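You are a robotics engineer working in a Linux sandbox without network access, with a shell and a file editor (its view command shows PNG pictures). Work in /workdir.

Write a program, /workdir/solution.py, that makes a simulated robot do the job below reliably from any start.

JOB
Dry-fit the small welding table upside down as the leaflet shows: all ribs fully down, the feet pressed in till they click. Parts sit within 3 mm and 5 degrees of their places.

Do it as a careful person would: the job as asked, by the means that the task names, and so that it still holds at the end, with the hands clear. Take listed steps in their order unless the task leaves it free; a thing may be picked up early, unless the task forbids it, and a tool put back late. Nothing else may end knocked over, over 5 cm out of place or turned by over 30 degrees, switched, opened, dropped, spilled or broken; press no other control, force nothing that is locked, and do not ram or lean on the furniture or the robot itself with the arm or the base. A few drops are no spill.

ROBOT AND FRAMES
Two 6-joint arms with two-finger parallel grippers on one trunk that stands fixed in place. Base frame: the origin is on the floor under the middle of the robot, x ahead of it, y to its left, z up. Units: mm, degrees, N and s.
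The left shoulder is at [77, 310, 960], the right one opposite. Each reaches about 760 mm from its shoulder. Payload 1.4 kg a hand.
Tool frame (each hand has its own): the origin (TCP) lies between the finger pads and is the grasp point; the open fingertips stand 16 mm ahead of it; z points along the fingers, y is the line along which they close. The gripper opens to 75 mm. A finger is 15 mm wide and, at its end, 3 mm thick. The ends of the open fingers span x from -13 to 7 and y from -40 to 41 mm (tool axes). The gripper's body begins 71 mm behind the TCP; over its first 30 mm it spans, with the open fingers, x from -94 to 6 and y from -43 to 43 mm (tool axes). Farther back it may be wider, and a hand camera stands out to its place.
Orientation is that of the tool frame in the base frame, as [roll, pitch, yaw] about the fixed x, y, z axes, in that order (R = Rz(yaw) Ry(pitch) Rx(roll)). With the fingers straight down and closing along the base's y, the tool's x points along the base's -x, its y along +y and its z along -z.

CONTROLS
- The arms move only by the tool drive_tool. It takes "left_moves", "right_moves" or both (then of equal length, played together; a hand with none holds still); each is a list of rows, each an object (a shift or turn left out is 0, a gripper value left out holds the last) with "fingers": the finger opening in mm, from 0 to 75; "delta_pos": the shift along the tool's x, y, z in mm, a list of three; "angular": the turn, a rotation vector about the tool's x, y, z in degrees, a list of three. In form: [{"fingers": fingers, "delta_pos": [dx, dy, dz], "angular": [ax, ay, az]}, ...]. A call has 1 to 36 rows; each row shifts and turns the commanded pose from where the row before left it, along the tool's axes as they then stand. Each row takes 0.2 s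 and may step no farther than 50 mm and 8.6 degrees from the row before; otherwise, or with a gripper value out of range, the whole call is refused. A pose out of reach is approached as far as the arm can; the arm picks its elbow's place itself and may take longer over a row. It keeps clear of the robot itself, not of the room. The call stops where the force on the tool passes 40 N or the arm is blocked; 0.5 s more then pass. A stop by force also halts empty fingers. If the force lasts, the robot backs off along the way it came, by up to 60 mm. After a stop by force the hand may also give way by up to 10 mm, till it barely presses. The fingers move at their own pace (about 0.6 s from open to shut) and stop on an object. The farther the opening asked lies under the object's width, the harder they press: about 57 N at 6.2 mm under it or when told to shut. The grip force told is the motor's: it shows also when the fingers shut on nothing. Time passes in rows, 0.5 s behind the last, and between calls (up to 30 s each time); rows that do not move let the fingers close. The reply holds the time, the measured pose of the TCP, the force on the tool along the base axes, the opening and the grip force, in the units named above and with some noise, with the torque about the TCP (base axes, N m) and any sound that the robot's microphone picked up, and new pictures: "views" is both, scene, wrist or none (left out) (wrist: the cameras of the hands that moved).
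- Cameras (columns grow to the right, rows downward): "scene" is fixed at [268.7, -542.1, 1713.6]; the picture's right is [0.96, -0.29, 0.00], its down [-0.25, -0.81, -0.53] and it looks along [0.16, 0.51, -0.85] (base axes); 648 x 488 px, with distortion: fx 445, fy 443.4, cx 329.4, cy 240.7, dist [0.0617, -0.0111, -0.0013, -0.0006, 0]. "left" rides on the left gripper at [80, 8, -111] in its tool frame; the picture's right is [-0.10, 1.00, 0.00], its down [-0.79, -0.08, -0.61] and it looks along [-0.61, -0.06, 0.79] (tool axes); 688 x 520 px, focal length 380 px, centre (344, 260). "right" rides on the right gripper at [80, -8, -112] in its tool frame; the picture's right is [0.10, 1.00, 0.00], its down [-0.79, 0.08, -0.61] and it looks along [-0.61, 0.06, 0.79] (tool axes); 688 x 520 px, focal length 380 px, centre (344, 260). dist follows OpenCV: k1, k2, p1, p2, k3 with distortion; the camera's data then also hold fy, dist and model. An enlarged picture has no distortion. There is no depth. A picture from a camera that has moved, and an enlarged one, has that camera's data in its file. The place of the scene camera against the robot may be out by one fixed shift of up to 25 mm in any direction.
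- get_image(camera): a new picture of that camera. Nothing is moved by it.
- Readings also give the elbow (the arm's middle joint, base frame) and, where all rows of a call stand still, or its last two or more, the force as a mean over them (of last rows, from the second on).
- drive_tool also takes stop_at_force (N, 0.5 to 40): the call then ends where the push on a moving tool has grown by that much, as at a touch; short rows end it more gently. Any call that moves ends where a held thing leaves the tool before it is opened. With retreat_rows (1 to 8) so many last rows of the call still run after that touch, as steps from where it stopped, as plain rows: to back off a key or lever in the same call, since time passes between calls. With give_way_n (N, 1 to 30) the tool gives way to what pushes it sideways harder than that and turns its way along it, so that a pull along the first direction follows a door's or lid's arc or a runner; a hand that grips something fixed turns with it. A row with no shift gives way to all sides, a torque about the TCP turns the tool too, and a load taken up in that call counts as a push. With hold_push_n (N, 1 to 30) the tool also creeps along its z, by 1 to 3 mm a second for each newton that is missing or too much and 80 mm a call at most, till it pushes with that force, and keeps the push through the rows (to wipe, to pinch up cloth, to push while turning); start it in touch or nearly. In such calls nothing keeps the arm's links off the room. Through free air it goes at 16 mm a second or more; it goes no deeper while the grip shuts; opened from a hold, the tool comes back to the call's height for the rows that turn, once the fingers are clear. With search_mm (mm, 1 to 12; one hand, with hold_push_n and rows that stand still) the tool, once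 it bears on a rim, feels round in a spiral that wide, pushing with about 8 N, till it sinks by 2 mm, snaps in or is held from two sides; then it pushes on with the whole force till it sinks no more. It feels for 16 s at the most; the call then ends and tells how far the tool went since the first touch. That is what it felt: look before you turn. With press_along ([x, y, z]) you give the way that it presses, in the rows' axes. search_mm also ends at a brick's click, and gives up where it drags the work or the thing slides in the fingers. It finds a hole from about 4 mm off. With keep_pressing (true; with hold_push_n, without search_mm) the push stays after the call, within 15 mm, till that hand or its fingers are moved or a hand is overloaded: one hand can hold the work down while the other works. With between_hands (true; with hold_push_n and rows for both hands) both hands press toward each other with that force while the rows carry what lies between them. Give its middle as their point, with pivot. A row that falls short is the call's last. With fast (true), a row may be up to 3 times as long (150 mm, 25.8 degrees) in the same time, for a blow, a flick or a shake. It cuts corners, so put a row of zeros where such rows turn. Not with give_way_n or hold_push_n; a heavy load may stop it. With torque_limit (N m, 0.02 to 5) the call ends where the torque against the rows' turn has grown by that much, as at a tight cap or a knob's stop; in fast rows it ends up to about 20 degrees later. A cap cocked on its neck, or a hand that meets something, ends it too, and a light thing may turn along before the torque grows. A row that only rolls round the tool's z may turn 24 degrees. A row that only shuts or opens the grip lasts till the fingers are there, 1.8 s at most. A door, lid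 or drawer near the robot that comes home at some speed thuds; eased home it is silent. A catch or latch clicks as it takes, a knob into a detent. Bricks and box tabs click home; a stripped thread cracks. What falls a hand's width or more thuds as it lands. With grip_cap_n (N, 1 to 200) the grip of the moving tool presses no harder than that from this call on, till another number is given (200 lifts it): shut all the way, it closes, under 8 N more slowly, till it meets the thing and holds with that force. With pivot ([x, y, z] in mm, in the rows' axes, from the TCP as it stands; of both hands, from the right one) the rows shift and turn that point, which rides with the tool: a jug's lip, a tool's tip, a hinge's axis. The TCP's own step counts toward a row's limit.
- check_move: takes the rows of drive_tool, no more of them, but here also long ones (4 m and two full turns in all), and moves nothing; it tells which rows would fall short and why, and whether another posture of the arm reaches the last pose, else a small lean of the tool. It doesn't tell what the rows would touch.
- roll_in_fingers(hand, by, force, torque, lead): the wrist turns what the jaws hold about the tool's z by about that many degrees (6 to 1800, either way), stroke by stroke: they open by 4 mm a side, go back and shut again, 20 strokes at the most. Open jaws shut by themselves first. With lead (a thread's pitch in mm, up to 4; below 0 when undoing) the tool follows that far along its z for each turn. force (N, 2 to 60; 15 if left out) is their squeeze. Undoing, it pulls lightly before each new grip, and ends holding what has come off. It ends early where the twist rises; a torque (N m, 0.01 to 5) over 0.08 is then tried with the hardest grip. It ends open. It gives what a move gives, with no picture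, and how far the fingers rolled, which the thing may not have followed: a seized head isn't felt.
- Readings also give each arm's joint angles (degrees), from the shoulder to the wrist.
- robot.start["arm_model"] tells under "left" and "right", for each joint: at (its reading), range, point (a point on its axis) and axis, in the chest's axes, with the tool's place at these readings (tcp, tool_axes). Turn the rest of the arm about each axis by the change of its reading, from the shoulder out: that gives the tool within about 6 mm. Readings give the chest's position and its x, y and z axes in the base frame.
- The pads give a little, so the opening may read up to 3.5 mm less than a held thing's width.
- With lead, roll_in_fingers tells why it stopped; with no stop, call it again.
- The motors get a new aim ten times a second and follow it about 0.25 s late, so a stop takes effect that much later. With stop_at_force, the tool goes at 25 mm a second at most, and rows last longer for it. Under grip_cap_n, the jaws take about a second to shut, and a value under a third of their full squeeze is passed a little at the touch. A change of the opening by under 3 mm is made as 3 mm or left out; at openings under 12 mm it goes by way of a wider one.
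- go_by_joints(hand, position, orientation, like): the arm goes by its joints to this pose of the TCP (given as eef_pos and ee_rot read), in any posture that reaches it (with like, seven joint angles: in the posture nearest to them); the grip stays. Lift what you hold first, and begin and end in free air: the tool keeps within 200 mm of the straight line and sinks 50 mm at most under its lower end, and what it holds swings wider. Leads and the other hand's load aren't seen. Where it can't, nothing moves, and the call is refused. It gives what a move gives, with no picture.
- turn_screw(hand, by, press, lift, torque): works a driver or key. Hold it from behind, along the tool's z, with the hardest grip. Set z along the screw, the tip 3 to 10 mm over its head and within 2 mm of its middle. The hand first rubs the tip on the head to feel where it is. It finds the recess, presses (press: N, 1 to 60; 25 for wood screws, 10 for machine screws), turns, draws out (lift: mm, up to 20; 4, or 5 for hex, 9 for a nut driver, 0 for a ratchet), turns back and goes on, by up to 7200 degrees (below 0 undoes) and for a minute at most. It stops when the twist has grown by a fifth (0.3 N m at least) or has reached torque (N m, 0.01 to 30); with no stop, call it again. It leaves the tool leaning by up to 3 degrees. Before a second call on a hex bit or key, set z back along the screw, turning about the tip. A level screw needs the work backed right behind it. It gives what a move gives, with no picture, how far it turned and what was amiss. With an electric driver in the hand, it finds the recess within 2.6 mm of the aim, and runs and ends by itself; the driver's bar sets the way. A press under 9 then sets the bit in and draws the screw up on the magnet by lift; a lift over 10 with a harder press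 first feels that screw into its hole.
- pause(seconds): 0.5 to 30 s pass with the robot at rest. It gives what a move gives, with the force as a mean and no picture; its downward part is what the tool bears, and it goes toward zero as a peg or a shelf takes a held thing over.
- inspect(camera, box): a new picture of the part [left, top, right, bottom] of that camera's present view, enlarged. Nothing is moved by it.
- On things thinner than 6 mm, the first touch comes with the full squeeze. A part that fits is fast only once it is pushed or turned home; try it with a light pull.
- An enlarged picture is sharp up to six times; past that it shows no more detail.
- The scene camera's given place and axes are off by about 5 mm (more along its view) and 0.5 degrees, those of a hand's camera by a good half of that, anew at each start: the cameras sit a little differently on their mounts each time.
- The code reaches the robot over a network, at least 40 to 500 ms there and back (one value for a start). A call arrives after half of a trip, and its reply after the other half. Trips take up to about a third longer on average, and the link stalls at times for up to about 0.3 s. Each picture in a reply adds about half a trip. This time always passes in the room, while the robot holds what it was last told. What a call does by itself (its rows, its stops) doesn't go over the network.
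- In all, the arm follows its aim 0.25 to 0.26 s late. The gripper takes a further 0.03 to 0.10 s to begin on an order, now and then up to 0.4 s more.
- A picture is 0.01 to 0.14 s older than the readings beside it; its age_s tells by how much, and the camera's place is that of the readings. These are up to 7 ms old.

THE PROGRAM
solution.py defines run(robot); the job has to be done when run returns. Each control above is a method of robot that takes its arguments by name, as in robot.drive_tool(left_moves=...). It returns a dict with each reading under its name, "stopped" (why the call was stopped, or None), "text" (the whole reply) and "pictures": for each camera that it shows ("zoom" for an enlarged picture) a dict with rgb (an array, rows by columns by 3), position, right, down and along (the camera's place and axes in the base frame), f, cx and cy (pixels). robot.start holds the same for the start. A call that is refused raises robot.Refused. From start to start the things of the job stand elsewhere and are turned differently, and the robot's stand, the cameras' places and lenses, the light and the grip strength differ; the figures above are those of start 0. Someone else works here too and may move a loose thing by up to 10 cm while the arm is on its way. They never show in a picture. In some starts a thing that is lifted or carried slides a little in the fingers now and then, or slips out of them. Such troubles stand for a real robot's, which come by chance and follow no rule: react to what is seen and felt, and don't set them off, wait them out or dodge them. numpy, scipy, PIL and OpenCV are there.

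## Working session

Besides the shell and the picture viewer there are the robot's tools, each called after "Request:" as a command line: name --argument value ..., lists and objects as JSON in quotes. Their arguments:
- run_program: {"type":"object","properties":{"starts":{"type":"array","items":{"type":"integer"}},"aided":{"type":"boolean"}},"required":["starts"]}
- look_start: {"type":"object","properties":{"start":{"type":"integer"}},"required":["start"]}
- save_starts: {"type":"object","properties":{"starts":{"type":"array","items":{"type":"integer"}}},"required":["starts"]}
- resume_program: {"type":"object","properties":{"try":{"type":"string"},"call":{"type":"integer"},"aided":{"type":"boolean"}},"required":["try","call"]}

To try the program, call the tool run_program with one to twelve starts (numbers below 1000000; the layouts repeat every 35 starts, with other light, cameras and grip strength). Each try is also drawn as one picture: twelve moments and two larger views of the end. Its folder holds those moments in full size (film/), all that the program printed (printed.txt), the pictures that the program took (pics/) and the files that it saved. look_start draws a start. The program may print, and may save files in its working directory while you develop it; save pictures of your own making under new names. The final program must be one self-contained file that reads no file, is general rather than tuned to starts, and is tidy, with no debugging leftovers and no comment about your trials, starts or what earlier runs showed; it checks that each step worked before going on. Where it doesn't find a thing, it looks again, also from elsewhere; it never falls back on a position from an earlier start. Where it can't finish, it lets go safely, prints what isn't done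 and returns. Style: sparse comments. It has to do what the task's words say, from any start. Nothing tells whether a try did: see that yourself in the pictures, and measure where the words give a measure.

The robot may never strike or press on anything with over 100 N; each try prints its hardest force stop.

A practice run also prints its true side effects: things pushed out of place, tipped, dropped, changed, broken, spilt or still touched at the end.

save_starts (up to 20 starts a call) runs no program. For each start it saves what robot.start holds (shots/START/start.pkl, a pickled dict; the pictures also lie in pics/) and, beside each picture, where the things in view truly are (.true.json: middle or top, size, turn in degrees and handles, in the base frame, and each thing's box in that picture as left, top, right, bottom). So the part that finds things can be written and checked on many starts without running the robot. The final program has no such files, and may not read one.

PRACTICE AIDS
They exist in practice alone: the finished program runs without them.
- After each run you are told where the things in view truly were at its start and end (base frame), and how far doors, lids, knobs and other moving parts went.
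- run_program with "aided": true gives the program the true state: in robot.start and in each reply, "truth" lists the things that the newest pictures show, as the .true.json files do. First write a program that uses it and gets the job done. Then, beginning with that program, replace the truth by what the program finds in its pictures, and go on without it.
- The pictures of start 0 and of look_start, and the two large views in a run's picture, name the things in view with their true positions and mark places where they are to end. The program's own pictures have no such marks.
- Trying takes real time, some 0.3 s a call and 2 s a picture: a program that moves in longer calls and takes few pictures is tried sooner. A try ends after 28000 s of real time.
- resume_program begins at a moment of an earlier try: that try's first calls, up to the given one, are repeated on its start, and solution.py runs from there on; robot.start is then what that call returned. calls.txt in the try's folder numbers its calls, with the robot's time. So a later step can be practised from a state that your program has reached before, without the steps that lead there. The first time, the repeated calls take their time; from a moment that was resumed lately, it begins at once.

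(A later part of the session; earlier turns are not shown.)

```bash
cd /workdir && W=170 ./L 30 35 . 80
```

```text
306 740 go right 37 40.00
308 747 go right 37 40.00
310 753 go right 18 40.00
312 760 review cross 0.94 [-1.2 -0.5 1.3 0.5 -0.6 -0.2]
312 760 review foot 0.68 [0.6 -0.2 -0.0 -0.2 1.6 -2.2]
312 760 review foot 0.61 [-0.9 -1.4 -0.1 0.8 -0.4 -0.1]
312 760 review foot 0.69 [-2.0 0.2 -0.1 -0.5 -0.8 1.1]
312 760 SEEK cross 406.76 0.87 633.56 [558.1 -409.3 768.3] 89.76
312 760 meeting 9.68 [346.8 -7.4 932.5] [7.8 0.5 -6.2] [-4.5 -7.7 -4.5]
312 760 HOP cross right False 8.21 [559.8 -431.2 768.4] False [-4.2 -19.6] 44.00
312 760 go right 34 34.19
314 788 spot cross 0.99 103.16 0.99 [-0.1 0.6 -0.4 -0.1 0.1 0.0] #105
315 792   still [-0.0 -0.0 -0.9] [-0.1 1.2 0.0 -0.6 -0.4 -0.2]
316 797 at grasp [1.2 0.1 1.7 0.1 0.1 0.0]
317 799 gripped 43.00 [1.2 0.4 1.6 0.1 0.1 0.0]
318 801 go left 2 40.00
320 802 held cross 0.96 84.52 [-0.1 -0.1 -0.2 -0.0 -0.1 0.1] [0.1 0.2 0.1 0.4 0.1 0.1] #106
320 802 meeting 9.63 [346.8 -7.4 932.5] [7.8 0.4 -6.2] [-4.5 -7.7 -4.5]
320 802 go right 80 36.72
323 813 held cross 0.91 80.50 [0.1 -0.0 0.0 -0.1 0.0 0.0] [0.1 0.2 0.1 0.3 0.1 0.1] #107
323 813 held cross 0.94 86.52 [0.1 0.1 0.0 -0.2 -0.0 -0.0] [0.1 0.2 0.1 0.4 0.1 0.1] #107
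323 813 go left 51 16.15
326 822 offered 0.80 54.26 [-1.0 -0.9 2.1 -0.9 0.1 -0.3] #108
327 826   still [-0.9 0.1 -2.8] [-0.5 1.0 3.9 -4.8 -2.3 -3.0]
328 832 at grasp [-2.5 -0.7 1.0 0.0 -0.2 -0.5]
329 833 gripped 4.70 [-2.4 -0.2 1.0 -0.0 -0.2 -0.5]
331 836 go right 84 27.61
333 844 held cross 1.00 11.00 [-0.0 -0.1 -0.1 -0.3 -0.1 0.2] [1.4 0.1 1.4 0.3 1.3 0.3] #109
333 844 go left 75 24.61
336 858 held cross 1.00 31.00 [-0.0 -0.2 -0.1 -0.7 -0.1 -0.0] [1.5 0.1 1.3 0.1 1.3 0.2] #110
337 862   still [-0.0 0.6 0.2] [0.4 0.3 -0.1 0.9 -1.2 1.7]
338 864 set down [-1.7 1.9 2.5 0.6 0.7 -0.2]
339 868 letting go [1.6 -1.3 -0.0 0.2 0.7 0.1]
341 874 HOP cross left True 3.33 [331.4 301.1 786.5] [343.3 28.7 790.0] [-0.9 -10.0] 5.00
341 874 go right 2 40.00
342 875 go left 40 18.30
344 882 spot cross 0.98 40.12 0.98 [2.5 -0.5 0.1 0.6 -0.0 -0.2] #111
345 886   still [-0.9 1.3 -0.3] [1.0 0.3 0.8 0.5 -2.7 -1.2]
346 891 at grasp [0.8 -1.3 -0.3 0.2 0.2 -0.2]
347 893 gripped 4.70 [0.5 -0.1 -1.0 0.0 0.2 -0.2]
348 895 go left 58 29.04
350 904 watch 2.75 0.97 0.46 [209.6 -139.8 936.0]
350 904 go right 66 34.63
353 912 plate 0.91 464.01 0.82 [-0.6 0.3 0.1 -0.1 -0.1 0.1] [-0.1 -0.0 -0.0] #113
353 912 plate 0.89 500.60 8.98 [1.3 0.1 1.0 0.5 -0.2 -0.0] [-0.2 -0.2 0.2] #112
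353 912 held cross 0.95 129.06 [-3.2 -0.3 -1.4 0.2 -0.6 0.0] [0.2 0.1 0.1 0.1 0.1 0.1] #112 #113
354 917   still [-0.8 0.2 -0.7] [-1.2 1.4 -0.3 1.1 -1.0 0.4]
354 917 poised [0.1 -0.8 47.3 -0.2 0.2 -0.1]
356 917 plate 0.91 448.88 0.56 [-0.1 -0.1 -0.3 -0.0 0.0 -0.0] [0.0 0.1 -0.1] #115
356 917 plate 0.88 458.72 0.88 [0.3 0.0 0.1 0.1 -0.0 0.0] [-0.1 -0.1 0.0] #114
356 917 held cross 0.98 129.22 [0.2 0.0 -0.3 -0.0 0.0 0.1] [0.2 0.1 0.1 0.1 0.1 0.1] #114 #115
357 921   still [-0.4 -0.1 -1.4] [-1.1 2.6 -0.5 -0.0 -0.9 1.2]
357 921 poised [0.2 -0.4 46.6 -0.1 0.2 -0.2]
358 924 landed [0.3 0.6 38.8 0.3 -0.0 -0.1]
359 925 lowered [-1.2 -3.6 21.6 -0.5 0.1 -0.1]
360 927 lowered [-0.2 -3.8 20.4 -0.6 0.2 -0.2]
361 931 lowered [-1.3 -0.6 9.8 -0.1 0.3 -0.0]
362 933 lowered [-0.4 -0.4 -0.4 -0.0 0.2 -0.1]
364 933 plate 0.91 393.08 0.63 [-0.2 0.1 0.1 -0.0 -0.1 0.0] [-0.1 -0.1 -0.1] #117
364 933 pressed 0.89 342.88 [0.2 0.0 -0.1 0.0 -0.2 -0.2] #116
364 933 held cross 0.91 72.46 [0.2 0.0 0.0 -0.2 0.0 -0.1] [0.3 0.1 0.2 0.3 0.2 0.1] #116 #117
364 933 held cross 0.90 70.94 [0.8 -0.0 0.3 -0.9 0.0 -0.1] [0.4 0.2 0.3 0.2 0.2 0.2] #116 #117
364 933 seen [-0.2 -0.4 -0.3 -0.2 -0.0 0.0]
365 937 letting go [0.3 -0.1 0.2 -0.2 0.1 0.1]
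369 943 plate 0.89 511.35 3.12 [-0.2 -0.0 0.5 0.0 -0.1 0.0] [-0.0 0.1 0.0] #118
369 943 plate 0.90 511.17 0.77 [-0.2 0.2 0.1 -0.1 -0.0 0.0] [-0.1 -0.1 -0.0] #119
369 943 check cross False 0.95 113.48 [0.1 0.0 -0.2 0.1 -0.0 0.1] #118 #119
369 943 check cross True 0.95 117.35 [0.1 0.0 -0.2 0.3 -0.0 0.1] #118 #119
369 943 CRASH Traceback (most recent call last):
  File "solution.py", line 2257, in run
    if CONF.get('exp'): exec(open(CONF['exp']).read(), globals()); experiment(robot, job)
                                                                   ~~~~~~~~~~^^^^^^^^^^^^
  File "<string>", line 10, in experiment
  File "solution.py", line 2139, in assemble
    self.advance(*self.open_places()[0])
    ~~~~~~~~~~~~^^^^^^^^^^^^^^^^^^^^^^^^
  File "<string>", line 9, in <lambda>
  File "<string>", line 7, in adv
SystemError: done
369 943 END cpu 26.25
```

View /workdir/runs/030_start35/film.png

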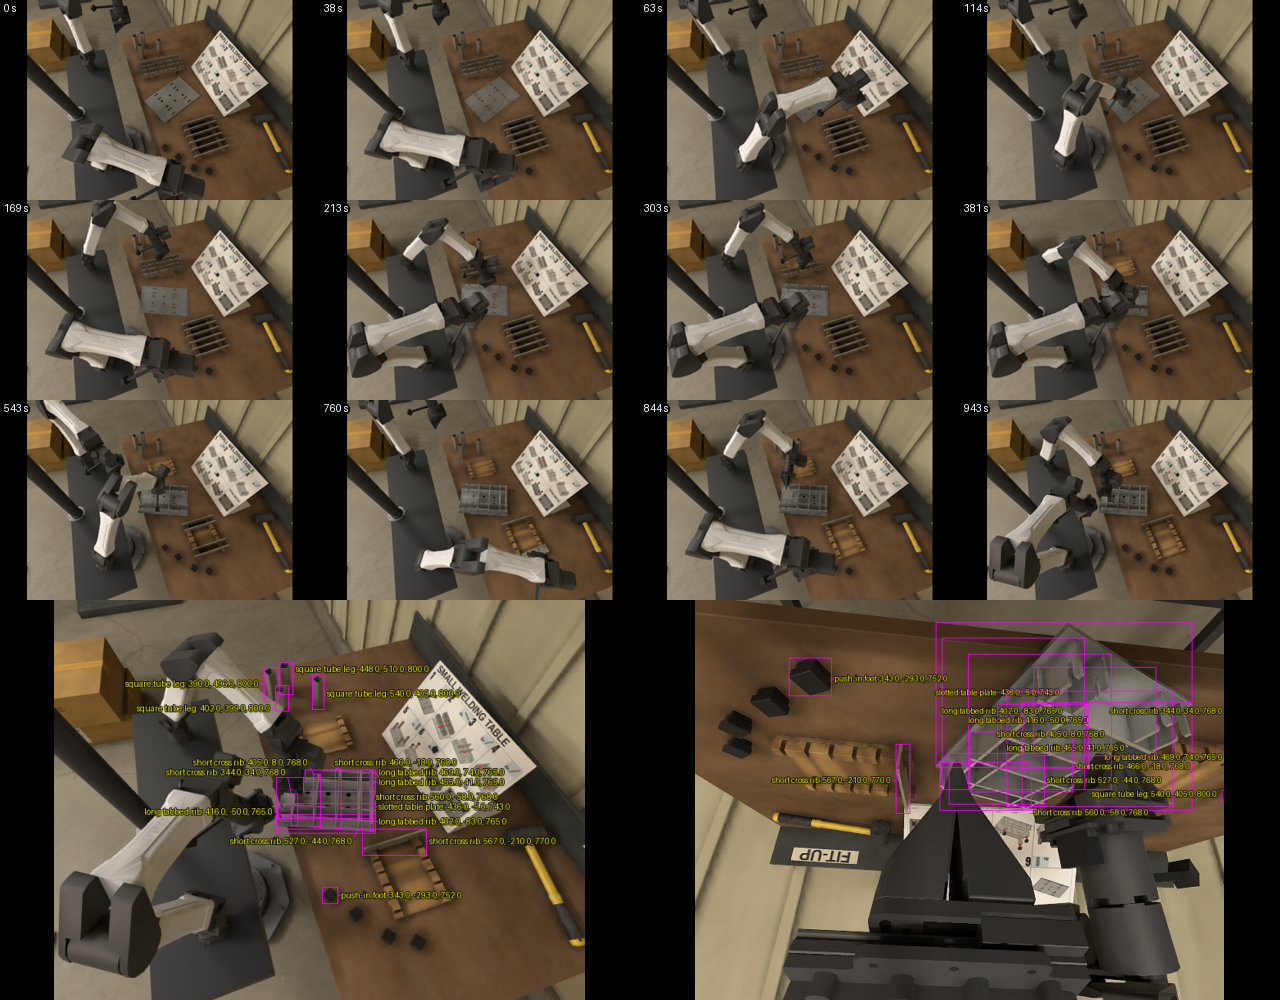

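Request:
resume_program --try "027_start43" --call 230

```text
start 43: the program ran to its end; ended at 1206 s after 248 calls; force stops 0; side effects: st long0 is still touched; picture: runs/031_start43/film.png
truly, at the start (base frame, mm): slotted table plate middle [436.0, -41.0, 743.0], turned 18.0 degrees; long tabbed rib middle [386.0, 296.0, 773.0], turned 3.0 degrees; long tabbed rib middle [388.0, 260.0, 773.0], turned 3.0 degrees; long tabbed rib middle [390.0, 224.0, 773.0], turned 3.0 degrees; long tabbed rib middle [392.0, 188.0, 773.0], turned 3.0 degrees; short cross rib middle [384.0, -252.0, 770.0], turned 36.0 degrees; short cross rib middle [405.0, -282.0, 770.0], turned 36.0 degrees; short cross rib middle [426.0, -311.0, 770.0], turned 36.0 degrees; short cross rib middle [447.0, -340.0, 770.0], turned 36.0 degrees; short cross rib middle [468.0, -369.0, 770.0], turned 36.0 degrees; short cross rib middle [489.0, -398.0, 770.0], turned 36.0 degrees; square tube leg middle [461.0, 367.0, 800.0], turned 104.0 degrees; square tube leg middle [376.0, 421.0, 800.0], turned -174.0 degrees; square tube leg middle [257.0, 135.0, 800.0], turned 40.0 degrees; square tube leg middle [361.0, 358.0, 800.0], turned 56.0 degrees; push-in foot middle [205.0, -472.0, 752.0], turned -93.0 degrees
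truly, at the end (base frame, mm): slotted table plate middle [330.0, -33.0, 743.0], turned 17.0 degrees; long tabbed rib middle [557.0, -266.0, 800.0], turned -63.0 degrees; long tabbed rib middle [344.0, -80.0, 765.0], turned 17.0 degrees; long tabbed rib middle [355.0, -114.0, 765.0], turned 17.0 degrees; long tabbed rib middle [315.0, 14.0, 765.0], turned 17.0 degrees; short cross rib middle [384.0, -252.0, 770.0], turned 36.0 degrees; short cross rib middle [405.0, -282.0, 770.0], turned 36.0 degrees; short cross rib middle [426.0, -311.0, 770.0], turned 36.0 degrees; short cross rib middle [447.0, -340.0, 770.0], turned 36.0 degrees; short cross rib middle [468.0, -369.0, 770.0], turned 36.0 degrees; short cross rib middle [489.0, -398.0, 770.0], turned 36.0 degrees; square tube leg middle [461.0, 367.0, 800.0], turned 104.0 degrees; square tube leg middle [376.0, 421.0, 800.0], turned -174.0 degrees; square tube leg middle [257.0, 135.0, 800.0], turned 40.0 degrees; square tube leg middle [361.0, 358.0, 800.0], turned 56.0 degrees; push-in foot middle [205.0, -472.0, 752.0], turned -93.0 degrees
                  ~~^~~
ZeroDivisionError: division by zero
```

Request:
resume_program --try "027_start45" --call 523

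```text
start 45: the program ran to its end; ended at 1516 s after 62 calls; force stops 0; side effects: none; picture: runs/032_start45/film.png
truly, at the start (base frame, mm): slotted table plate middle [444.0, -46.0, 743.0], turned -6.0 degrees; long tabbed rib middle [444.0, 307.0, 773.0], turned -1.0 degrees; long tabbed rib middle [444.0, 271.0, 773.0], turned -1.0 degrees; long tabbed rib middle [443.0, 235.0, 773.0], turned -1.0 degrees; long tabbed rib middle [443.0, 199.0, 773.0], turned -1.0 degrees; short cross rib middle [552.0, -241.0, 770.0], turned -14.0 degrees; short cross rib middle [543.0, -276.0, 770.0], turned -14.0 degrees; short cross rib middle [535.0, -311.0, 770.0], turned -14.0 degrees; short cross rib middle [526.0, -346.0, 770.0], turned -14.0 degrees; short cross rib middle [517.0, -381.0, 770.0], turned -14.0 degrees; short cross rib middle [508.0, -416.0, 770.0], turned -14.0 degrees; square tube leg middle [281.0, 386.0, 800.0], turned -78.0 degrees; square tube leg middle [407.0, 138.0, 800.0], turned 43.0 degrees; square tube leg middle [494.0, 125.0, 800.0], turned -97.0 degrees; square tube leg middle [494.0, 411.0, 800.0], turned -156.0 degrees; push-in foot middle [319.0, -368.0, 752.0], turned 169.0 degrees
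truly, at the end (base frame, mm): slotted table plate middle [443.0, -45.0, 743.0], turned -6.0 degrees; long tabbed rib middle [452.0, 39.0, 765.0], turned -6.0 degrees; long tabbed rib middle [438.0, -94.0, 765.0], turned -6.0 degrees; long tabbed rib middle [448.0, 4.0, 765.0], turned -6.0 degrees; long tabbed rib middle [434.0, -130.0, 765.0], turned -6.0 degrees; short cross rib middle [309.0, -30.0, 768.0], turned 84.0 degrees; short cross rib middle [577.0, -60.0, 768.0], turned 84.0 degrees; short cross rib middle [345.0, -34.0, 768.0], turned 84.0 degrees; short cross rib middle [542.0, -56.0, 768.0], turned 84.0 degrees; short cross rib middle [410.0, -41.0, 768.0], turned 84.0 degrees; short cross rib middle [476.0, -49.0, 768.0], turned 84.0 degrees; square tube leg middle [334.0, 35.0, 806.0], turned -97.0 degrees; square tube leg middle [552.0, -125.0, 806.0], turned -6.0 degrees; square tube leg middle [319.0, -99.0, 806.0], turned 174.0 degrees; square tube leg middle [567.0, 8.0, 806.0], turned 174.0 degrees; push-in foot middle [334.0, 35.0, 866.0], turned 82.0 degrees
lambda>
  File "<string>", line 7, in adv
SystemError: done
```

Request:
resume_program --try "027_start46" --call 394

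```text
start 46: the program ran to its end; ended at 2849 s after 668 calls; force stops 0; side effects: st leg1 on the floor; picture: runs/033_start46/film.png
truly, at the start (base frame, mm): slotted table plate middle [436.0, -95.0, 743.0], turned 76.0 degrees; long tabbed rib middle [454.0, 224.0, 773.0], turned -1.0 degrees; long tabbed rib middle [453.0, 188.0, 773.0], turned -1.0 degrees; long tabbed rib middle [453.0, 152.0, 773.0], turned -1.0 degrees; long tabbed rib middle [453.0, 116.0, 773.0], turned -1.0 degrees; short cross rib middle [518.0, -316.0, 770.0], turned 10.0 degrees; short cross rib middle [524.0, -352.0, 770.0], turned 10.0 degrees; short cross rib middle [531.0, -387.0, 770.0], turned 10.0 degrees; short cross rib middle [537.0, -422.0, 770.0], turned 10.0 degrees; short cross rib middle [543.0, -458.0, 770.0], turned 10.0 degrees; short cross rib middle [550.0, -493.0, 770.0], turned 10.0 degrees; square tube leg middle [321.0, 316.0, 800.0], turned -25.0 degrees; square tube leg middle [447.0, 311.0, 800.0], turned -148.0 degrees; square tube leg middle [517.0, 329.0, 800.0], turned 141.0 degrees; square tube leg middle [629.0, 286.0, 800.0], turned 176.0 degrees; push-in foot middle [290.0, -318.0, 752.0], turned -93.0 degrees
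truly, at the end (base frame, mm): slotted table plate middle [351.0, -64.0, 743.0], turned 77.0 degrees; long tabbed rib middle [434.0, -83.0, 765.0], turned -103.0 degrees; long tabbed rib middle [399.0, -75.0, 765.0], turned -103.0 degrees; long tabbed rib middle [303.0, -53.0, 765.0], turned -103.0 degrees; long tabbed rib middle [268.0, -45.0, 765.0], turned -103.0 degrees; short cross rib middle [358.0, -32.0, 768.0], turned -13.0 degrees; short cross rib middle [343.0, -96.0, 768.0], turned -13.0 degrees; short cross rib middle [382.0, 67.0, 768.0], turned -13.0 degrees; short cross rib middle [373.0, 33.0, 768.0], turned -13.0 degrees; short cross rib middle [328.0, -161.0, 768.0], turned -13.0 degrees; short cross rib middle [320.0, -196.0, 768.0], turned -13.0 degrees; square tube leg middle [444.0, 34.0, 806.0], turned -13.0 degrees; square tube leg middle [389.0, -193.0, 806.0], turned 167.0 degrees; square tube leg middle [312.0, 65.0, 806.0], turned 168.0 degrees; push-in foot middle [290.0, -318.0, 752.0], turned -93.0 degrees; push-in foot middle [298.0, -491.0, 752.0], turned -20.0 degrees
                  ~~^~~
ZeroDivisionError: division by zero
```

```bash
cd /workdir && P='SEEK|HOP|meeting|offered|gripped|at grasp|TROUBLE|REPLY|seen|Error|review|spot'; for d in runs/03[123]_start*; do echo $d; grep -E "$P" $d/log.txt | cut -c1-150 | head -40; done
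```

```text
runs/031_start43
245 595 review leg 0.59 [0.7 0.5 -0.7 -0.0 0.6 -1.4]
245 595 review leg 0.73 [1.0 -1.7 -0.8 0.7 0.4 -1.4]
245 595 review leg 0.65 [-0.9 -1.2 -1.3 -0.2 -0.6 0.1]
245 595 SEEK long 244.68 0.74 616.46 [467.4 404.7 744.4] 86.01
245 595 meeting 7.84 [366.6 70.0 981.9] [-0.5 -9.0 -4.4] [9.6 1.0 -2.8]
245 595 HOP long left False 16.40 [446.1 392.8 746.1] False [16.0 3.9] 44.00
247 623 spot long 0.98 113.67 0.96 [2.6 2.2 -0.9 -3.9 -0.1 0.6] #84
250 635 at grasp [-0.7 1.2 0.7 -0.2 -0.0 -0.1]
251 637 gripped 43.50 [-0.6 0.8 0.7 -0.1 -0.0 -0.1]
254 640 meeting 7.63 [339.9 -127.4 965.4] [8.3 -4.0 -3.8] [0.3 7.1 -7.1]
259 665 offered 0.85 91.71 [-2.6 -0.6 1.2 0.2 -0.5 0.4] #87
261 674 at grasp [1.6 0.1 0.9 0.1 0.3 0.5]
262 676 gripped 4.60 [1.1 -0.3 1.0 0.1 0.1 0.3]
269 691 TROUBLE Trouble('no free way') [<FrameSummary file <string>, line 8 in adv>]
302 767 HOP long right True 11.86 [570.3 -261.6 790.0] [296.3 36.4 790.0] [-0.9 -10.0] 5.00
304 772 spot long 1.00 62.71 1.00 [1.6 -2.0 -0.4 -0.1 0.2 -0.1] #101
306 782 at grasp [-0.3 -1.4 0.9 0.4 0.2 0.2]
307 783 gripped 4.60 [-0.9 -0.5 1.3 0.1 -0.0 0.2]
309 786 TROUBLE Trouble('no free way') [<FrameSummary file <string>, line 8 in adv>]
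344 872 HOP long right True 12.06 [570.3 -261.2 790.3] [296.0 36.1 790.0] [-0.9 -10.0] 5.00
346 876 spot long 0.89 90.40 0.88 [-1.3 -1.1 0.5 -0.1 0.1 -0.4] #114
349 890 at grasp [0.0 -2.1 3.2 0.3 0.0 0.2]
350 891 gripped 4.60 [-0.1 -2.1 2.4 0.3 0.0 0.2]
352 894 TROUBLE Trouble('no free way') [<FrameSummary file <string>, line 8 in adv>]
385 972 HOP long right True 11.85 [569.9 -260.5 789.1] [296.0 36.2 790.0] [-0.9 -10.0] 5.00
387 976 spot long 0.99 74.15 0.97 [1.0 -1.4 -0.7 -0.2 -0.0 -0.3] #127
389 986 at grasp [-0.2 -0.4 -0.4 0.2 0.1 -0.0]
390 987 gripped 4.60 [-0.4 0.0 -0.4 0.1 0.1 -0.0]
392 990 TROUBLE Trouble('no free way') [<FrameSummary file <string>, line 8 in adv>]
425 1068 HOP long right True 11.33 [568.6 -260.4 788.6] [296.1 36.5 790.0] [-0.9 -10.0] 5.00
427 1072 spot long 0.95 79.89 0.95 [0.6 -2.5 -0.9 -0.3 0.1 -0.5] #140
431 1090 at grasp [-0.7 0.1 0.2 -0.0 0.1 0.0]
432 1091 gripped 4.60 [-0.7 -0.0 1.3 -0.0 -0.0 0.0]
434 1094 TROUBLE Trouble('no free way') [<FrameSummary file <string>, line 8 in adv>]
469 1180 HOP long right True 11.56 [570.0 -261.6 789.0] [296.3 36.6 790.0] [-0.9 -10.0] 5.00
471 1184 spot long 0.93 85.79 0.91 [0.3 -1.6 -0.8 -0.3 -0.1 -0.2] #153
475 1201 at grasp [1.0 -2.4 5.0 0.5 0.2 -0.1]
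476 1202 gripped 4.80 [0.7 -2.1 3.6 0.5 0.2 -0.1]
478 1206 TROUBLE Trouble('no free way') [<FrameSummary file <string>, line 8 in adv>]
ZeroDivisionError: division by zero
runs/032_start45
536 1369 review foot 0.82 [-0.1 0.9 0.7 -0.7 -0.4 -0.2]
536 1369 SEEK foot 124.33 0.84 208.86 [398.3 -401.5 752.1] 178.36
536 1369 meeting 6.42 [387.0 95.9 988.9] [-1.2 9.9 -0.4] [-0.5 -9.3 -3.7]
536 1369 HOP foot right False 4.32 [398.1 -401.8 740.1] False [0.0 122.0] 29.60
538 1393 spot foot 0.79 42.97 0.79 [0.6 -1.8 1.4 0.7 -0.6 0.5] #174
540 1403 at grasp [1.8 1.5 0.7 -0.3 0.4 0.3]
541 1404 gripped 29.00 [2.0 1.4 0.8 -0.3 0.4 0.3]
544 1406 meeting 6.69 [387.0 95.9 988.9] [-1.5 9.9 -0.4] [-0.5 -9.3 -3.7]
550 1430 offered 0.86 41.86 [-0.6 1.4 -5.3 1.4 1.2 0.5] #177
552 1439 at grasp [-2.0 0.3 0.6 -0.1 -0.2 0.0]
553 1441 gripped 28.80 [-1.9 -0.0 0.5 -0.1 -0.2 0.0]
575 1498 seen [0.9 -0.3 0.7 -0.3 0.0 -0.0]
578 1503 REPLY drive_tool None heard: snap
SystemError: done
runs/033_start46
408 1054 review leg 0.82 [0.5 -0.3 0.4 -0.2 -0.3 0.6]
408 1054 review leg 0.82 [1.6 -0.6 1.3 -0.0 0.3 -0.5]
408 1054 SEEK leg 208.61 0.83 334.98 [381.1 270.7 754.7] 89.96
408 1054 meeting 3.03 [307.4 93.9 1034.6] [5.4 -7.0 -4.7] [7.3 5.7 -3.8]
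408 1054 HOP leg left False 10.27 [321.8 279.9 754.8] False [0.0 61.9] 30.00
410 1080 spot leg 1.00 46.43 1.00 [-0.7 0.5 -0.2 -0.1 0.1 0.0] #132
412 1089 at grasp [1.6 0.1 -0.1 -0.0 0.2 -0.1]
413 1090 gripped 29.10 [1.0 0.2 -0.9 -0.0 0.1 -0.0]
416 1093 meeting 3.03 [307.4 93.9 1034.6] [5.4 -7.0 -4.7] [7.3 5.7 -3.8]
422 1112 offered 0.98 73.68 [3.6 -0.7 0.7 -0.2 -0.6 -0.4] #135
426 1130 at grasp [4.8 5.5 -4.8 -0.6 0.3 -0.3]
427 1132 gripped 29.50 [5.4 3.5 -4.6 -0.3 0.2 -0.3]
449 1192 seen [-17.5 -1.7 43.6 -0.1 1.4 0.8]
463 1229 seen [-16.4 -1.9 43.8 -0.2 1.3 0.8]
477 1265 seen [-18.8 -1.8 43.5 -0.2 2.2 1.0]
491 1301 seen [-15.7 -1.7 43.8 -0.2 0.7 0.5]
492 1303 TROUBLE Trouble('it does not go in') [<FrameSummary file <string>, line 8 in adv>]
526 1387 HOP leg right True 3.12 [272.9 -384.5 859.1] [377.3 -190.1 866.0] [-1.7 -20.0] 30.00
528 1392 spot leg 0.98 86.61 0.98 [-2.0 0.8 -0.3 -0.1 -0.5 1.5] #167
532 1410 at grasp [5.1 -0.0 -0.1 -0.6 0.3 -0.3]
533 1412 gripped 29.50 [5.1 -0.0 -0.1 -0.5 0.3 -0.3]
551 1465 seen [-12.2 -1.5 43.7 -0.1 0.6 0.8]
565 1501 seen [-10.2 -1.5 43.7 0.0 0.5 0.7]
579 1538 seen [-9.9 -1.5 43.8 -0.0 0.4 0.7]
593 1574 seen [-11.0 -1.4 43.8 -0.1 0.3 1.0]
594 1576 TROUBLE Trouble('it does not go in') [<FrameSummary file <string>, line 8 in adv>]
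628 1660 HOP leg right True 3.06 [336.4 -383.1 859.8] [378.8 -191.1 866.0] [-1.7 -20.0] 30.00
630 1664 spot leg 1.00 86.54 0.95 [-1.4 2.1 -0.5 -0.0 -0.5 1.1] #198
634 1682 at grasp [4.6 3.3 -0.1 -0.8 0.1 -0.6]
635 1683 gripped 29.50 [4.5 3.2 -0.0 -0.7 0.1 -0.5]
653 1736 seen [-10.7 -1.6 43.5 -0.0 0.4 0.8]
667 1772 seen [-10.6 -1.7 43.8 0.1 0.5 0.8]
681 1809 seen [-10.0 -1.4 43.9 0.0 0.3 1.0]
695 1846 seen [-10.1 -1.4 44.0 0.0 0.4 0.8]
696 1848 TROUBLE Trouble('it does not go in') [<FrameSummary file <string>, line 8 in adv>]
722 1903 REPLY drive_tool stopped in row 7 (right hand): the held thing left the tool; the commanded pose is now the measured one heard: thud|stopped 
723 1904 REPLY go_by_joints None heard: thud
723 1904 TROUBLE Lost leg adv
736 1943 review foot 0.80 [-1.7 -2.4 0.7 -0.1 -0.1 0.5]
736 1943 review foot 0.63 [-0.5 -1.4 -0.6 -0.3 -0.6 1.9]
```

```bash
cd /workdir && awk '$1>=416 && $1<=452' runs/033_start46/log.txt | cut -c1-170; echo; awk '$1>=715 && $1<=740' runs/033_start46/log.txt | cut -c1-170; echo; awk '$1>=262 && $1<=271 || $1>=302 && $1<=312' runs/031_start43/log.txt | cut -c1-170
```

```text
416 1093 held leg 1.00 27.00 [-0.3 0.4 -0.1 0.1 -0.3 -0.1] [0.2 0.6 0.8 0.6 0.2 0.7] #133
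416 1093 meeting 3.03 [307.4 93.9 1034.6] [5.4 -7.0 -4.7] [7.3 5.7 -3.8]
416 1093 go left 58 9.18
419 1102 held leg 1.00 27.00 [0.0 -0.7 -0.4 0.2 0.0 -0.0] [0.2 0.6 0.8 0.6 0.2 0.7] #134
419 1102 go right 73 14.72
422 1112 offered 0.98 73.68 [3.6 -0.7 0.7 -0.2 -0.6 -0.4] #135
423 1116   still [-7.9 2.0 0.7] [11.6 -6.8 5.0 0.9 3.6 1.1]
424 1120   still [-6.8 2.5 2.7] [11.2 -6.6 4.0 -2.5 5.4 1.6]
425 1124   still [-7.3 2.8 1.8] [11.0 -6.1 4.5 -2.3 2.9 0.9]
426 1130 at grasp [4.8 5.5 -4.8 -0.6 0.3 -0.3]
427 1132 gripped 29.50 [5.4 3.5 -4.6 -0.3 0.2 -0.3]
429 1135 go left 40 27.83
431 1140 held leg 0.99 44.06 [-0.2 0.2 -0.2 -0.8 0.4 -0.8] [0.4 0.2 0.4 0.2 0.1 0.8] #136
431 1140 go left 2 40.00
432 1141 go right 54 29.33
433 1149 watch 2.14 1.00 0.00 [286.4 195.1 936.0]
433 1149 go left 33 40.00
436 1157 plate 0.95 562.89 1.00 [0.8 -0.4 -0.0 -0.0 0.0 0.0] [-0.2 -0.1 0.0] #138
436 1157 plate 0.91 504.38 2.25 [1.5 -0.4 0.2 0.1 0.3 0.0] [0.0 -0.2 0.1] #137
436 1157 held leg 0.91 79.78 [-1.4 -0.0 1.6 0.0 0.4 -0.2] [0.2 0.2 0.2 0.2 0.1 0.5] #137 #138
436 1157 held leg 0.92 79.65 [-1.7 -0.1 1.9 0.0 0.3 -0.4] [0.2 0.2 0.2 0.2 0.1 0.5] #137 #138
437 1162   still [-5.0 4.9 -0.4] [5.9 -7.8 11.8 -4.4 -4.4 2.0]
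438 1166   still [-4.8 3.9 0.2] [4.9 -7.9 10.4 -2.6 -3.5 2.0]
439 1170   still [-5.4 5.3 -0.8] [6.7 -8.1 13.1 -5.5 -4.5 1.8]
439 1170 poised [-5.0 5.3 47.2 3.4 -2.8 0.5]
441 1170 plate 0.94 560.56 0.35 [-0.1 0.2 -0.0 -0.1 -0.0 0.0] [0.1 0.1 -0.0] #140
441 1170 plate 0.94 510.35 1.43 [-0.3 -0.5 0.3 0.1 -0.0 0.1] [0.1 0.2 0.1] #139
441 1170 held leg 0.96 77.49 [-0.1 0.1 0.2 0.1 -0.7 0.2] [0.2 0.2 0.2 0.1 0.1 0.4] #139 #140
442 1175   still [-5.0 5.3 0.5] [5.7 -9.0 11.3 -3.5 -5.8 0.4]
443 1179   still [-5.3 4.3 0.2] [5.5 -8.9 11.8 -3.2 -4.0 0.2]
444 1183   still [-5.4 4.8 0.0] [6.4 -8.6 11.9 -3.6 -4.1 0.0]
444 1183 poised [-4.9 4.8 48.0 3.4 -2.8 0.7]
445 1185 landed [-2.6 6.5 45.8 3.6 -3.3 0.6]
446 1189 pushed [-17.2 -2.7 45.3 2.5 -1.2 0.5]
447 1192 upright [-16.4 -1.8 44.0 -0.2 1.5 0.9]
449 1192 plate 0.95 568.53 0.54 [-0.1 0.0 0.1 -0.0 -0.1 0.0] [0.1 -0.0 -0.0] #142
449 1192 pressed 0.92 502.65 [1.8 -0.1 -0.2 0.0 -0.2 0.1] #141
449 1192 held leg 0.91 77.39 [0.4 0.1 -0.5 0.1 0.0 0.0] [0.2 0.2 0.2 0.1 0.1 0.4] #141 #142
449 1192 held leg 0.91 77.42 [0.5 0.1 -0.6 0.1 0.1 0.0] [0.2 0.2 0.3 0.2 0.1 0.5] #141 #142
449 1192 seen [-17.5 -1.7 43.6 -0.1 1.4 0.8]
451 1198   still [-4.9 4.6 -0.1] [5.4 -9.0 12.6 -5.0 -4.7 -0.4]
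452 1203   still [-4.9 5.0 -0.2] [6.4 -7.1 10.4 -3.4 -4.0 1.7]

721 1898 find plate [8.5 8.5 5.5 5.5 4.0] [-1.5 -1.1 -0.0 0.0 0.0 -0.2]
721 1898 go right 29 24.52
722 1903 REPLY drive_tool stopped in row 7 (right hand): the held thing left the tool; the commanded pose is now the measured one heard: thud|stopped in row 7 (right hand
723 1904 REPLY go_by_joints None heard: thud
723 1904 TROUBLE Lost leg adv
723 1904 go left 2 40.00
724 1905 go right 22 40.00
726 1912 go right 24 40.00
728 1918 go right 27 40.00
730 1924 go right 26 25.11
732 1930 go right 31 25.07
734 1937 go right 24 40.00
736 1943 review foot 0.80 [-1.7 -2.4 0.7 -0.1 -0.1 0.5]
736 1943 review foot 0.63 [-0.5 -1.4 -0.6 -0.3 -0.6 1.9]
736 1943 review foot 0.66 [1.6 -2.6 0.8 -0.1 0.1 1.2]
736 1943 SEEK leg -38.74 0.61 352.64 [436.9 -461.2 794.6] 90.05
736 1943 HOP leg left True 13.41 [517.0 329.8 860.1] [377.9 -192.3 866.0] [-3.8 -50.0] 30.00
736 1943 go right 18 40.00
737 1968 go left 32 15.92
739 1974 spot leg 0.96 54.50 0.91 [3.2 -0.9 1.0 -0.0 0.2 0.6] #234
740 1978   still [-5.8 -0.3 -2.2] [-0.3 -6.8 10.7 2.6 -6.0 1.1]

262 676 gripped 4.60 [1.1 -0.3 1.0 0.1 0.1 0.3]
264 679 go left 98 21.51
267 689 held long 0.97 38.30 [0.2 -0.5 -0.1 0.2 -0.2 0.1] [0.6 0.1 0.9 0.2 1.0 0.2] #88
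267 689 go left 2 40.00
268 690 go right None None
268 690 go left 2 40.00
269 691 go right None None
269 691 TROUBLE Trouble('no free way') [<FrameSummary file <string>, line 8 in adv>]
269 691 False
269 691 go left 2 40.00
270 692 go right 36 40.00
302 767 HOP long right True 11.86 [570.3 -261.6 790.0] [296.3 36.4 790.0] [-0.9 -10.0] 5.00
302 767 go right 10 22.66
304 772 spot long 1.00 62.71 1.00 [1.6 -2.0 -0.4 -0.1 0.2 -0.1] #101
305 776   still [-1.0 -0.8 -2.8] [-1.1 2.8 1.1 0.1 -0.9 1.4]
306 782 at grasp [-0.3 -1.4 0.9 0.4 0.2 0.2]
307 783 gripped 4.60 [-0.9 -0.5 1.3 0.1 -0.0 0.2]
308 785 go right None None
308 785 go left 2 40.00
309 786 go right None None
309 786 TROUBLE Trouble('no free way') [<FrameSummary file <string>, line 8 in adv>]
309 786 False
309 786 go left 2 40.00
310 787 go right 67 20.35
```

```bash
cd /workdir && cat t16.py | head -30; cat truth.py | head -30; cat seekA.txt seekB.txt
```

```text
from dev import *
def tyaw(T): return np.degrees(np.arctan2(T[1,0],T[0,0]))
def calib(s,verbose=True):
    L=survey(s); st=start(s); A={}; V=[]
    for h in ('left','right'):
        es=[e for e in L if e['h']==h]; m=Model(st,h); A[h]=m
        m0=inv(read_pose(st,h))@campose(st['pictures'][h])
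        closed={**es[1]['pic'],'rgb':np.median([e['pic']['rgb'] for e in es[1:6]],0).astype(np.uint8)}
        m.mount=true_mount(m0,[(closed,0),(es[0]['pic'],75)]); m.F=twist(m0@inv(m.mount))
        prev=m.solve(read_pose(st,h)); slack=np.zeros(6)
        for e in es:
            q=m.solve(read_pose(e['r'],h)); slack=np.clip(slack+(q-prev)/.3,-1,1); prev=q
            v=View(e['pic'],m.expect(Node(np.eye(4)),q,m.gravity(q),slack),m.mount,e['r'][h+'_finger_gap']); v.h=h; V.append(v)
    t0=time.time(); G=Mosaic(V).plates(); t1=time.time(); plate=Part('plate',G[0]); c,y=truth(s)['plate'][0]
    out=f"{s} guess err {G[0][:2,3]-c[:2]} {(tyaw(G[0])-y+90)%180-90:.1f} |"
    for h,m in A.items():
        vs=[v for v in V if v.h==h]; vs.sort(key=lambda v:-Edges(v,[plate],[]).weight.sum()); todo=vs; n=0
        for rnd in range(2):
            rest=[]
            for v in todo:
                m.expect(v.tool,*v.tool.reading)
                if Edges(v,[plate],[]).weight.sum()<25: continue
                share,count=fit([v],[plate],[v.tool])[0].match(); d=twist(inv(v.tool.T0)@v.tool.T); mh=d@np.linalg.solve(v.tool.cov,d)
                ok=share>(.8 if n==0 else .7) and count>(80 if n==0 else 25) and mh<30
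                if ok: m.learn(v.tool); n+=1; v.meas=(v.tool.T.copy(),v.tool.post.copy(),count)
                else: rest.append(v)
                if rnd==0: out+=f" {share:.2f}/{mh:.0f}{'' if ok else '!'}"
            todo=rest
        out+=' |'
        for v in vs: m.expect(v.tool,*v.tool.reading)
import json,pickle,numpy as np,os
def truth(s):
    T={}
    for c in ('scene','left','right'):
        for t in json.load(open(f'/workdir/shots/{s}/pics/000_{c}.true.json'))['things']:
            T[(t['name'],tuple(t['centre']))]=t
    g=lambda n:[(np.array(t['centre']),t['yaw']) for k,t in T.items() if n in k[0]]
    return dict(plate=g('plate'),long=g('long'),short=g('short'),leg=g('leg'),foot=g('foot'))
def start(s): return pickle.load(open(f'/workdir/shots/{s}/start.pkl','rb'))
STARTS=[s for s in range(35) if s!=16]
28 3 0 long gain 433 share 0.94 count 884 [445. 278. 773.] tilt 0 []
28 3 1 cross gain 267 share 0.92 count 501 [ 462. -335.  777.] tilt 61 []
28 3 2 leg gain 169 share 0.87 count 272 [428. 383. 803.] tilt 1 []
28 3 3 foot gain 55 share 0.72 count 192 [246.  89. 752.] tilt 1 ['foot']
28 5 0 long gain 234 share 0.88 count 832 [446. 294. 773.] tilt 0 []
28 5 1 cross gain 230 share 0.90 count 530 [ 573. -351.  770.] tilt 0 []
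28 5 2 leg gain 78 share 0.72 count 222 [613. 446. 755.] tilt 90 []
28 5 3 foot gain 75 share 0.72 count 208 [ 358. -254.  751.] tilt 2 []
28 5 4 foot gain 56 share 0.68 count 225 [313. 128. 752.] tilt 4 []
28 7 0 long gain 523 share 0.89 count 921 [481. 274. 791.] tilt 0 []
28 7 1 cross gain 238 share 0.91 count 541 [ 505. -375.  770.] tilt 0 []
28 7 2 leg gain 151 share 0.84 count 264 [417. 479. 799.] tilt 180 []
28 7 3 foot gain 85 share 0.77 count 204 [ 288. -104.  752.] tilt 1 []
28 7 4 foot gain 79 share 0.77 count 189 [ 378. -363.  755.] tilt 89 []
28 9 0 long gain 107 share 0.82 count 836 [428. 198. 772.] tilt 0 []
28 9 1 cross gain 158 share 0.92 count 532 [ 473. -241.  770.] tilt 0 []
28 9 2 leg gain 236 share 0.83 count 361 [473. 384. 754.] tilt 90 []
28 9 3 foot gain 75 share 0.78 count 188 [ 505. -431.  751.] tilt 3 []
28 9 4 foot gain 93 share 0.77 count 207 [ 324. -410.  753.] tilt 3 []
28 12 0 long gain 109 share 0.79 count 878 [449. 300. 773.] tilt 4 []
28 12 1 cross gain 226 share 0.94 count 461 [ 552. -321.  771.] tilt 0 []
28 12 2 leg gain 147 share 0.77 count 306 [500. 394. 755.] tilt 91 ['leg']
28 12 3 foot gain 86 share 0.76 count 198 [ 324. -480.  751.] tilt 3 []
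28 12 4 foot gain 112 share 0.84 count 206 [ 660. -155.  750.] tilt 3 []
29 17 0 foot gain 3 share 0.92 count 74 [ 280. -518.  751.] tilt 4 []
29 17 1 foot gain 96 share 0.76 count 223 [ 363. -449.  754.] tilt 91 []
29 17 2 leg gain 187 share 0.74 count 523 [545. 305. 786.] tilt 55 []
29 17 3 long gain 224 share 0.71 count 788 [385. 143. 769.] tilt 91 []
29 17 4 cross gain 345 share 0.96 count 543 [ 541. -270.  788.] tilt 6 []
29 17 5 foot gain 109 share 0.82 count 183 [ 316. -400.  752.] tilt 1 []
29 17 6 cross gain 335 share 0.90 count 572 [ 528. -341.  777.] tilt 59 []
29 17 7 long gain 40 share 0.71 count 649 [403. 116. 749.] tilt 84 ['long']
29 17 8 leg gain 195 share 0.88 count 365 [467. 309. 793.] tilt 46 ['leg']
29 17 9 foot gain 93 share 0.76 count 219 [ 295. -534.  756.] tilt 78 ['foot']
29 21 0 foot gain 34 share 0.66 count 157 [ 317. -299.  751.] tilt 178 []
29 21 1 leg gain 111 share 0.76 count 302 [561. 381. 801.] tilt 0 []
29 21 2 long gain 8 share 0.84 count 599 [416. 127. 780.] tilt 52 []
29 21 3 cross gain -19 share 0.63 count 559 [ 579. -335.  784.] tilt 49 []
29 21 4 foot gain 38 share 0.67 count 238 [ 464. -481.  755.] tilt 81 ['foot']
29 21 5 cross gain 324 share 0.92 count 522 [ 553. -261.  778.] tilt 10 []
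29 21 6 leg gain -4 share 0.63 count 72 [546. 180. 797.] tilt 180 []
29 25 0 foot gain 57 share 0.71 count 223 [ 226. -486.  755.] tilt 72 []
29 25 1 foot gain 71 share 0.78 count 159 [ 367. -295.  753.] tilt 5 []
29 25 2 leg gain -10 share 0.60 count 351 [196. 277. 776.] tilt 100 []
29 25 3 long gain 383 share 0.84 count 788 [414. 112. 747.] tilt 82 []
29 25 4 cross gain 338 share 0.87 count 644 [ 451. -293.  786.] tilt 28 []
29 25 5 foot gain 55 share 0.70 count 205 [ 357. -444.  753.] tilt 178 []
29 25 6 cross gain 181 share 0.76 count 594 [ 446. -311.  791.] tilt 0 []
29 25 7 long gain -54 share 0.69 count 898 [419. 260. 782.] tilt 53 []
29 25 8 leg gain 163 share 0.84 count 209 [232. 271. 756.] tilt 89 []
29 25 9 foot gain 82 share 0.74 count 202 [ 405. -165.  751.] tilt 178 []
```

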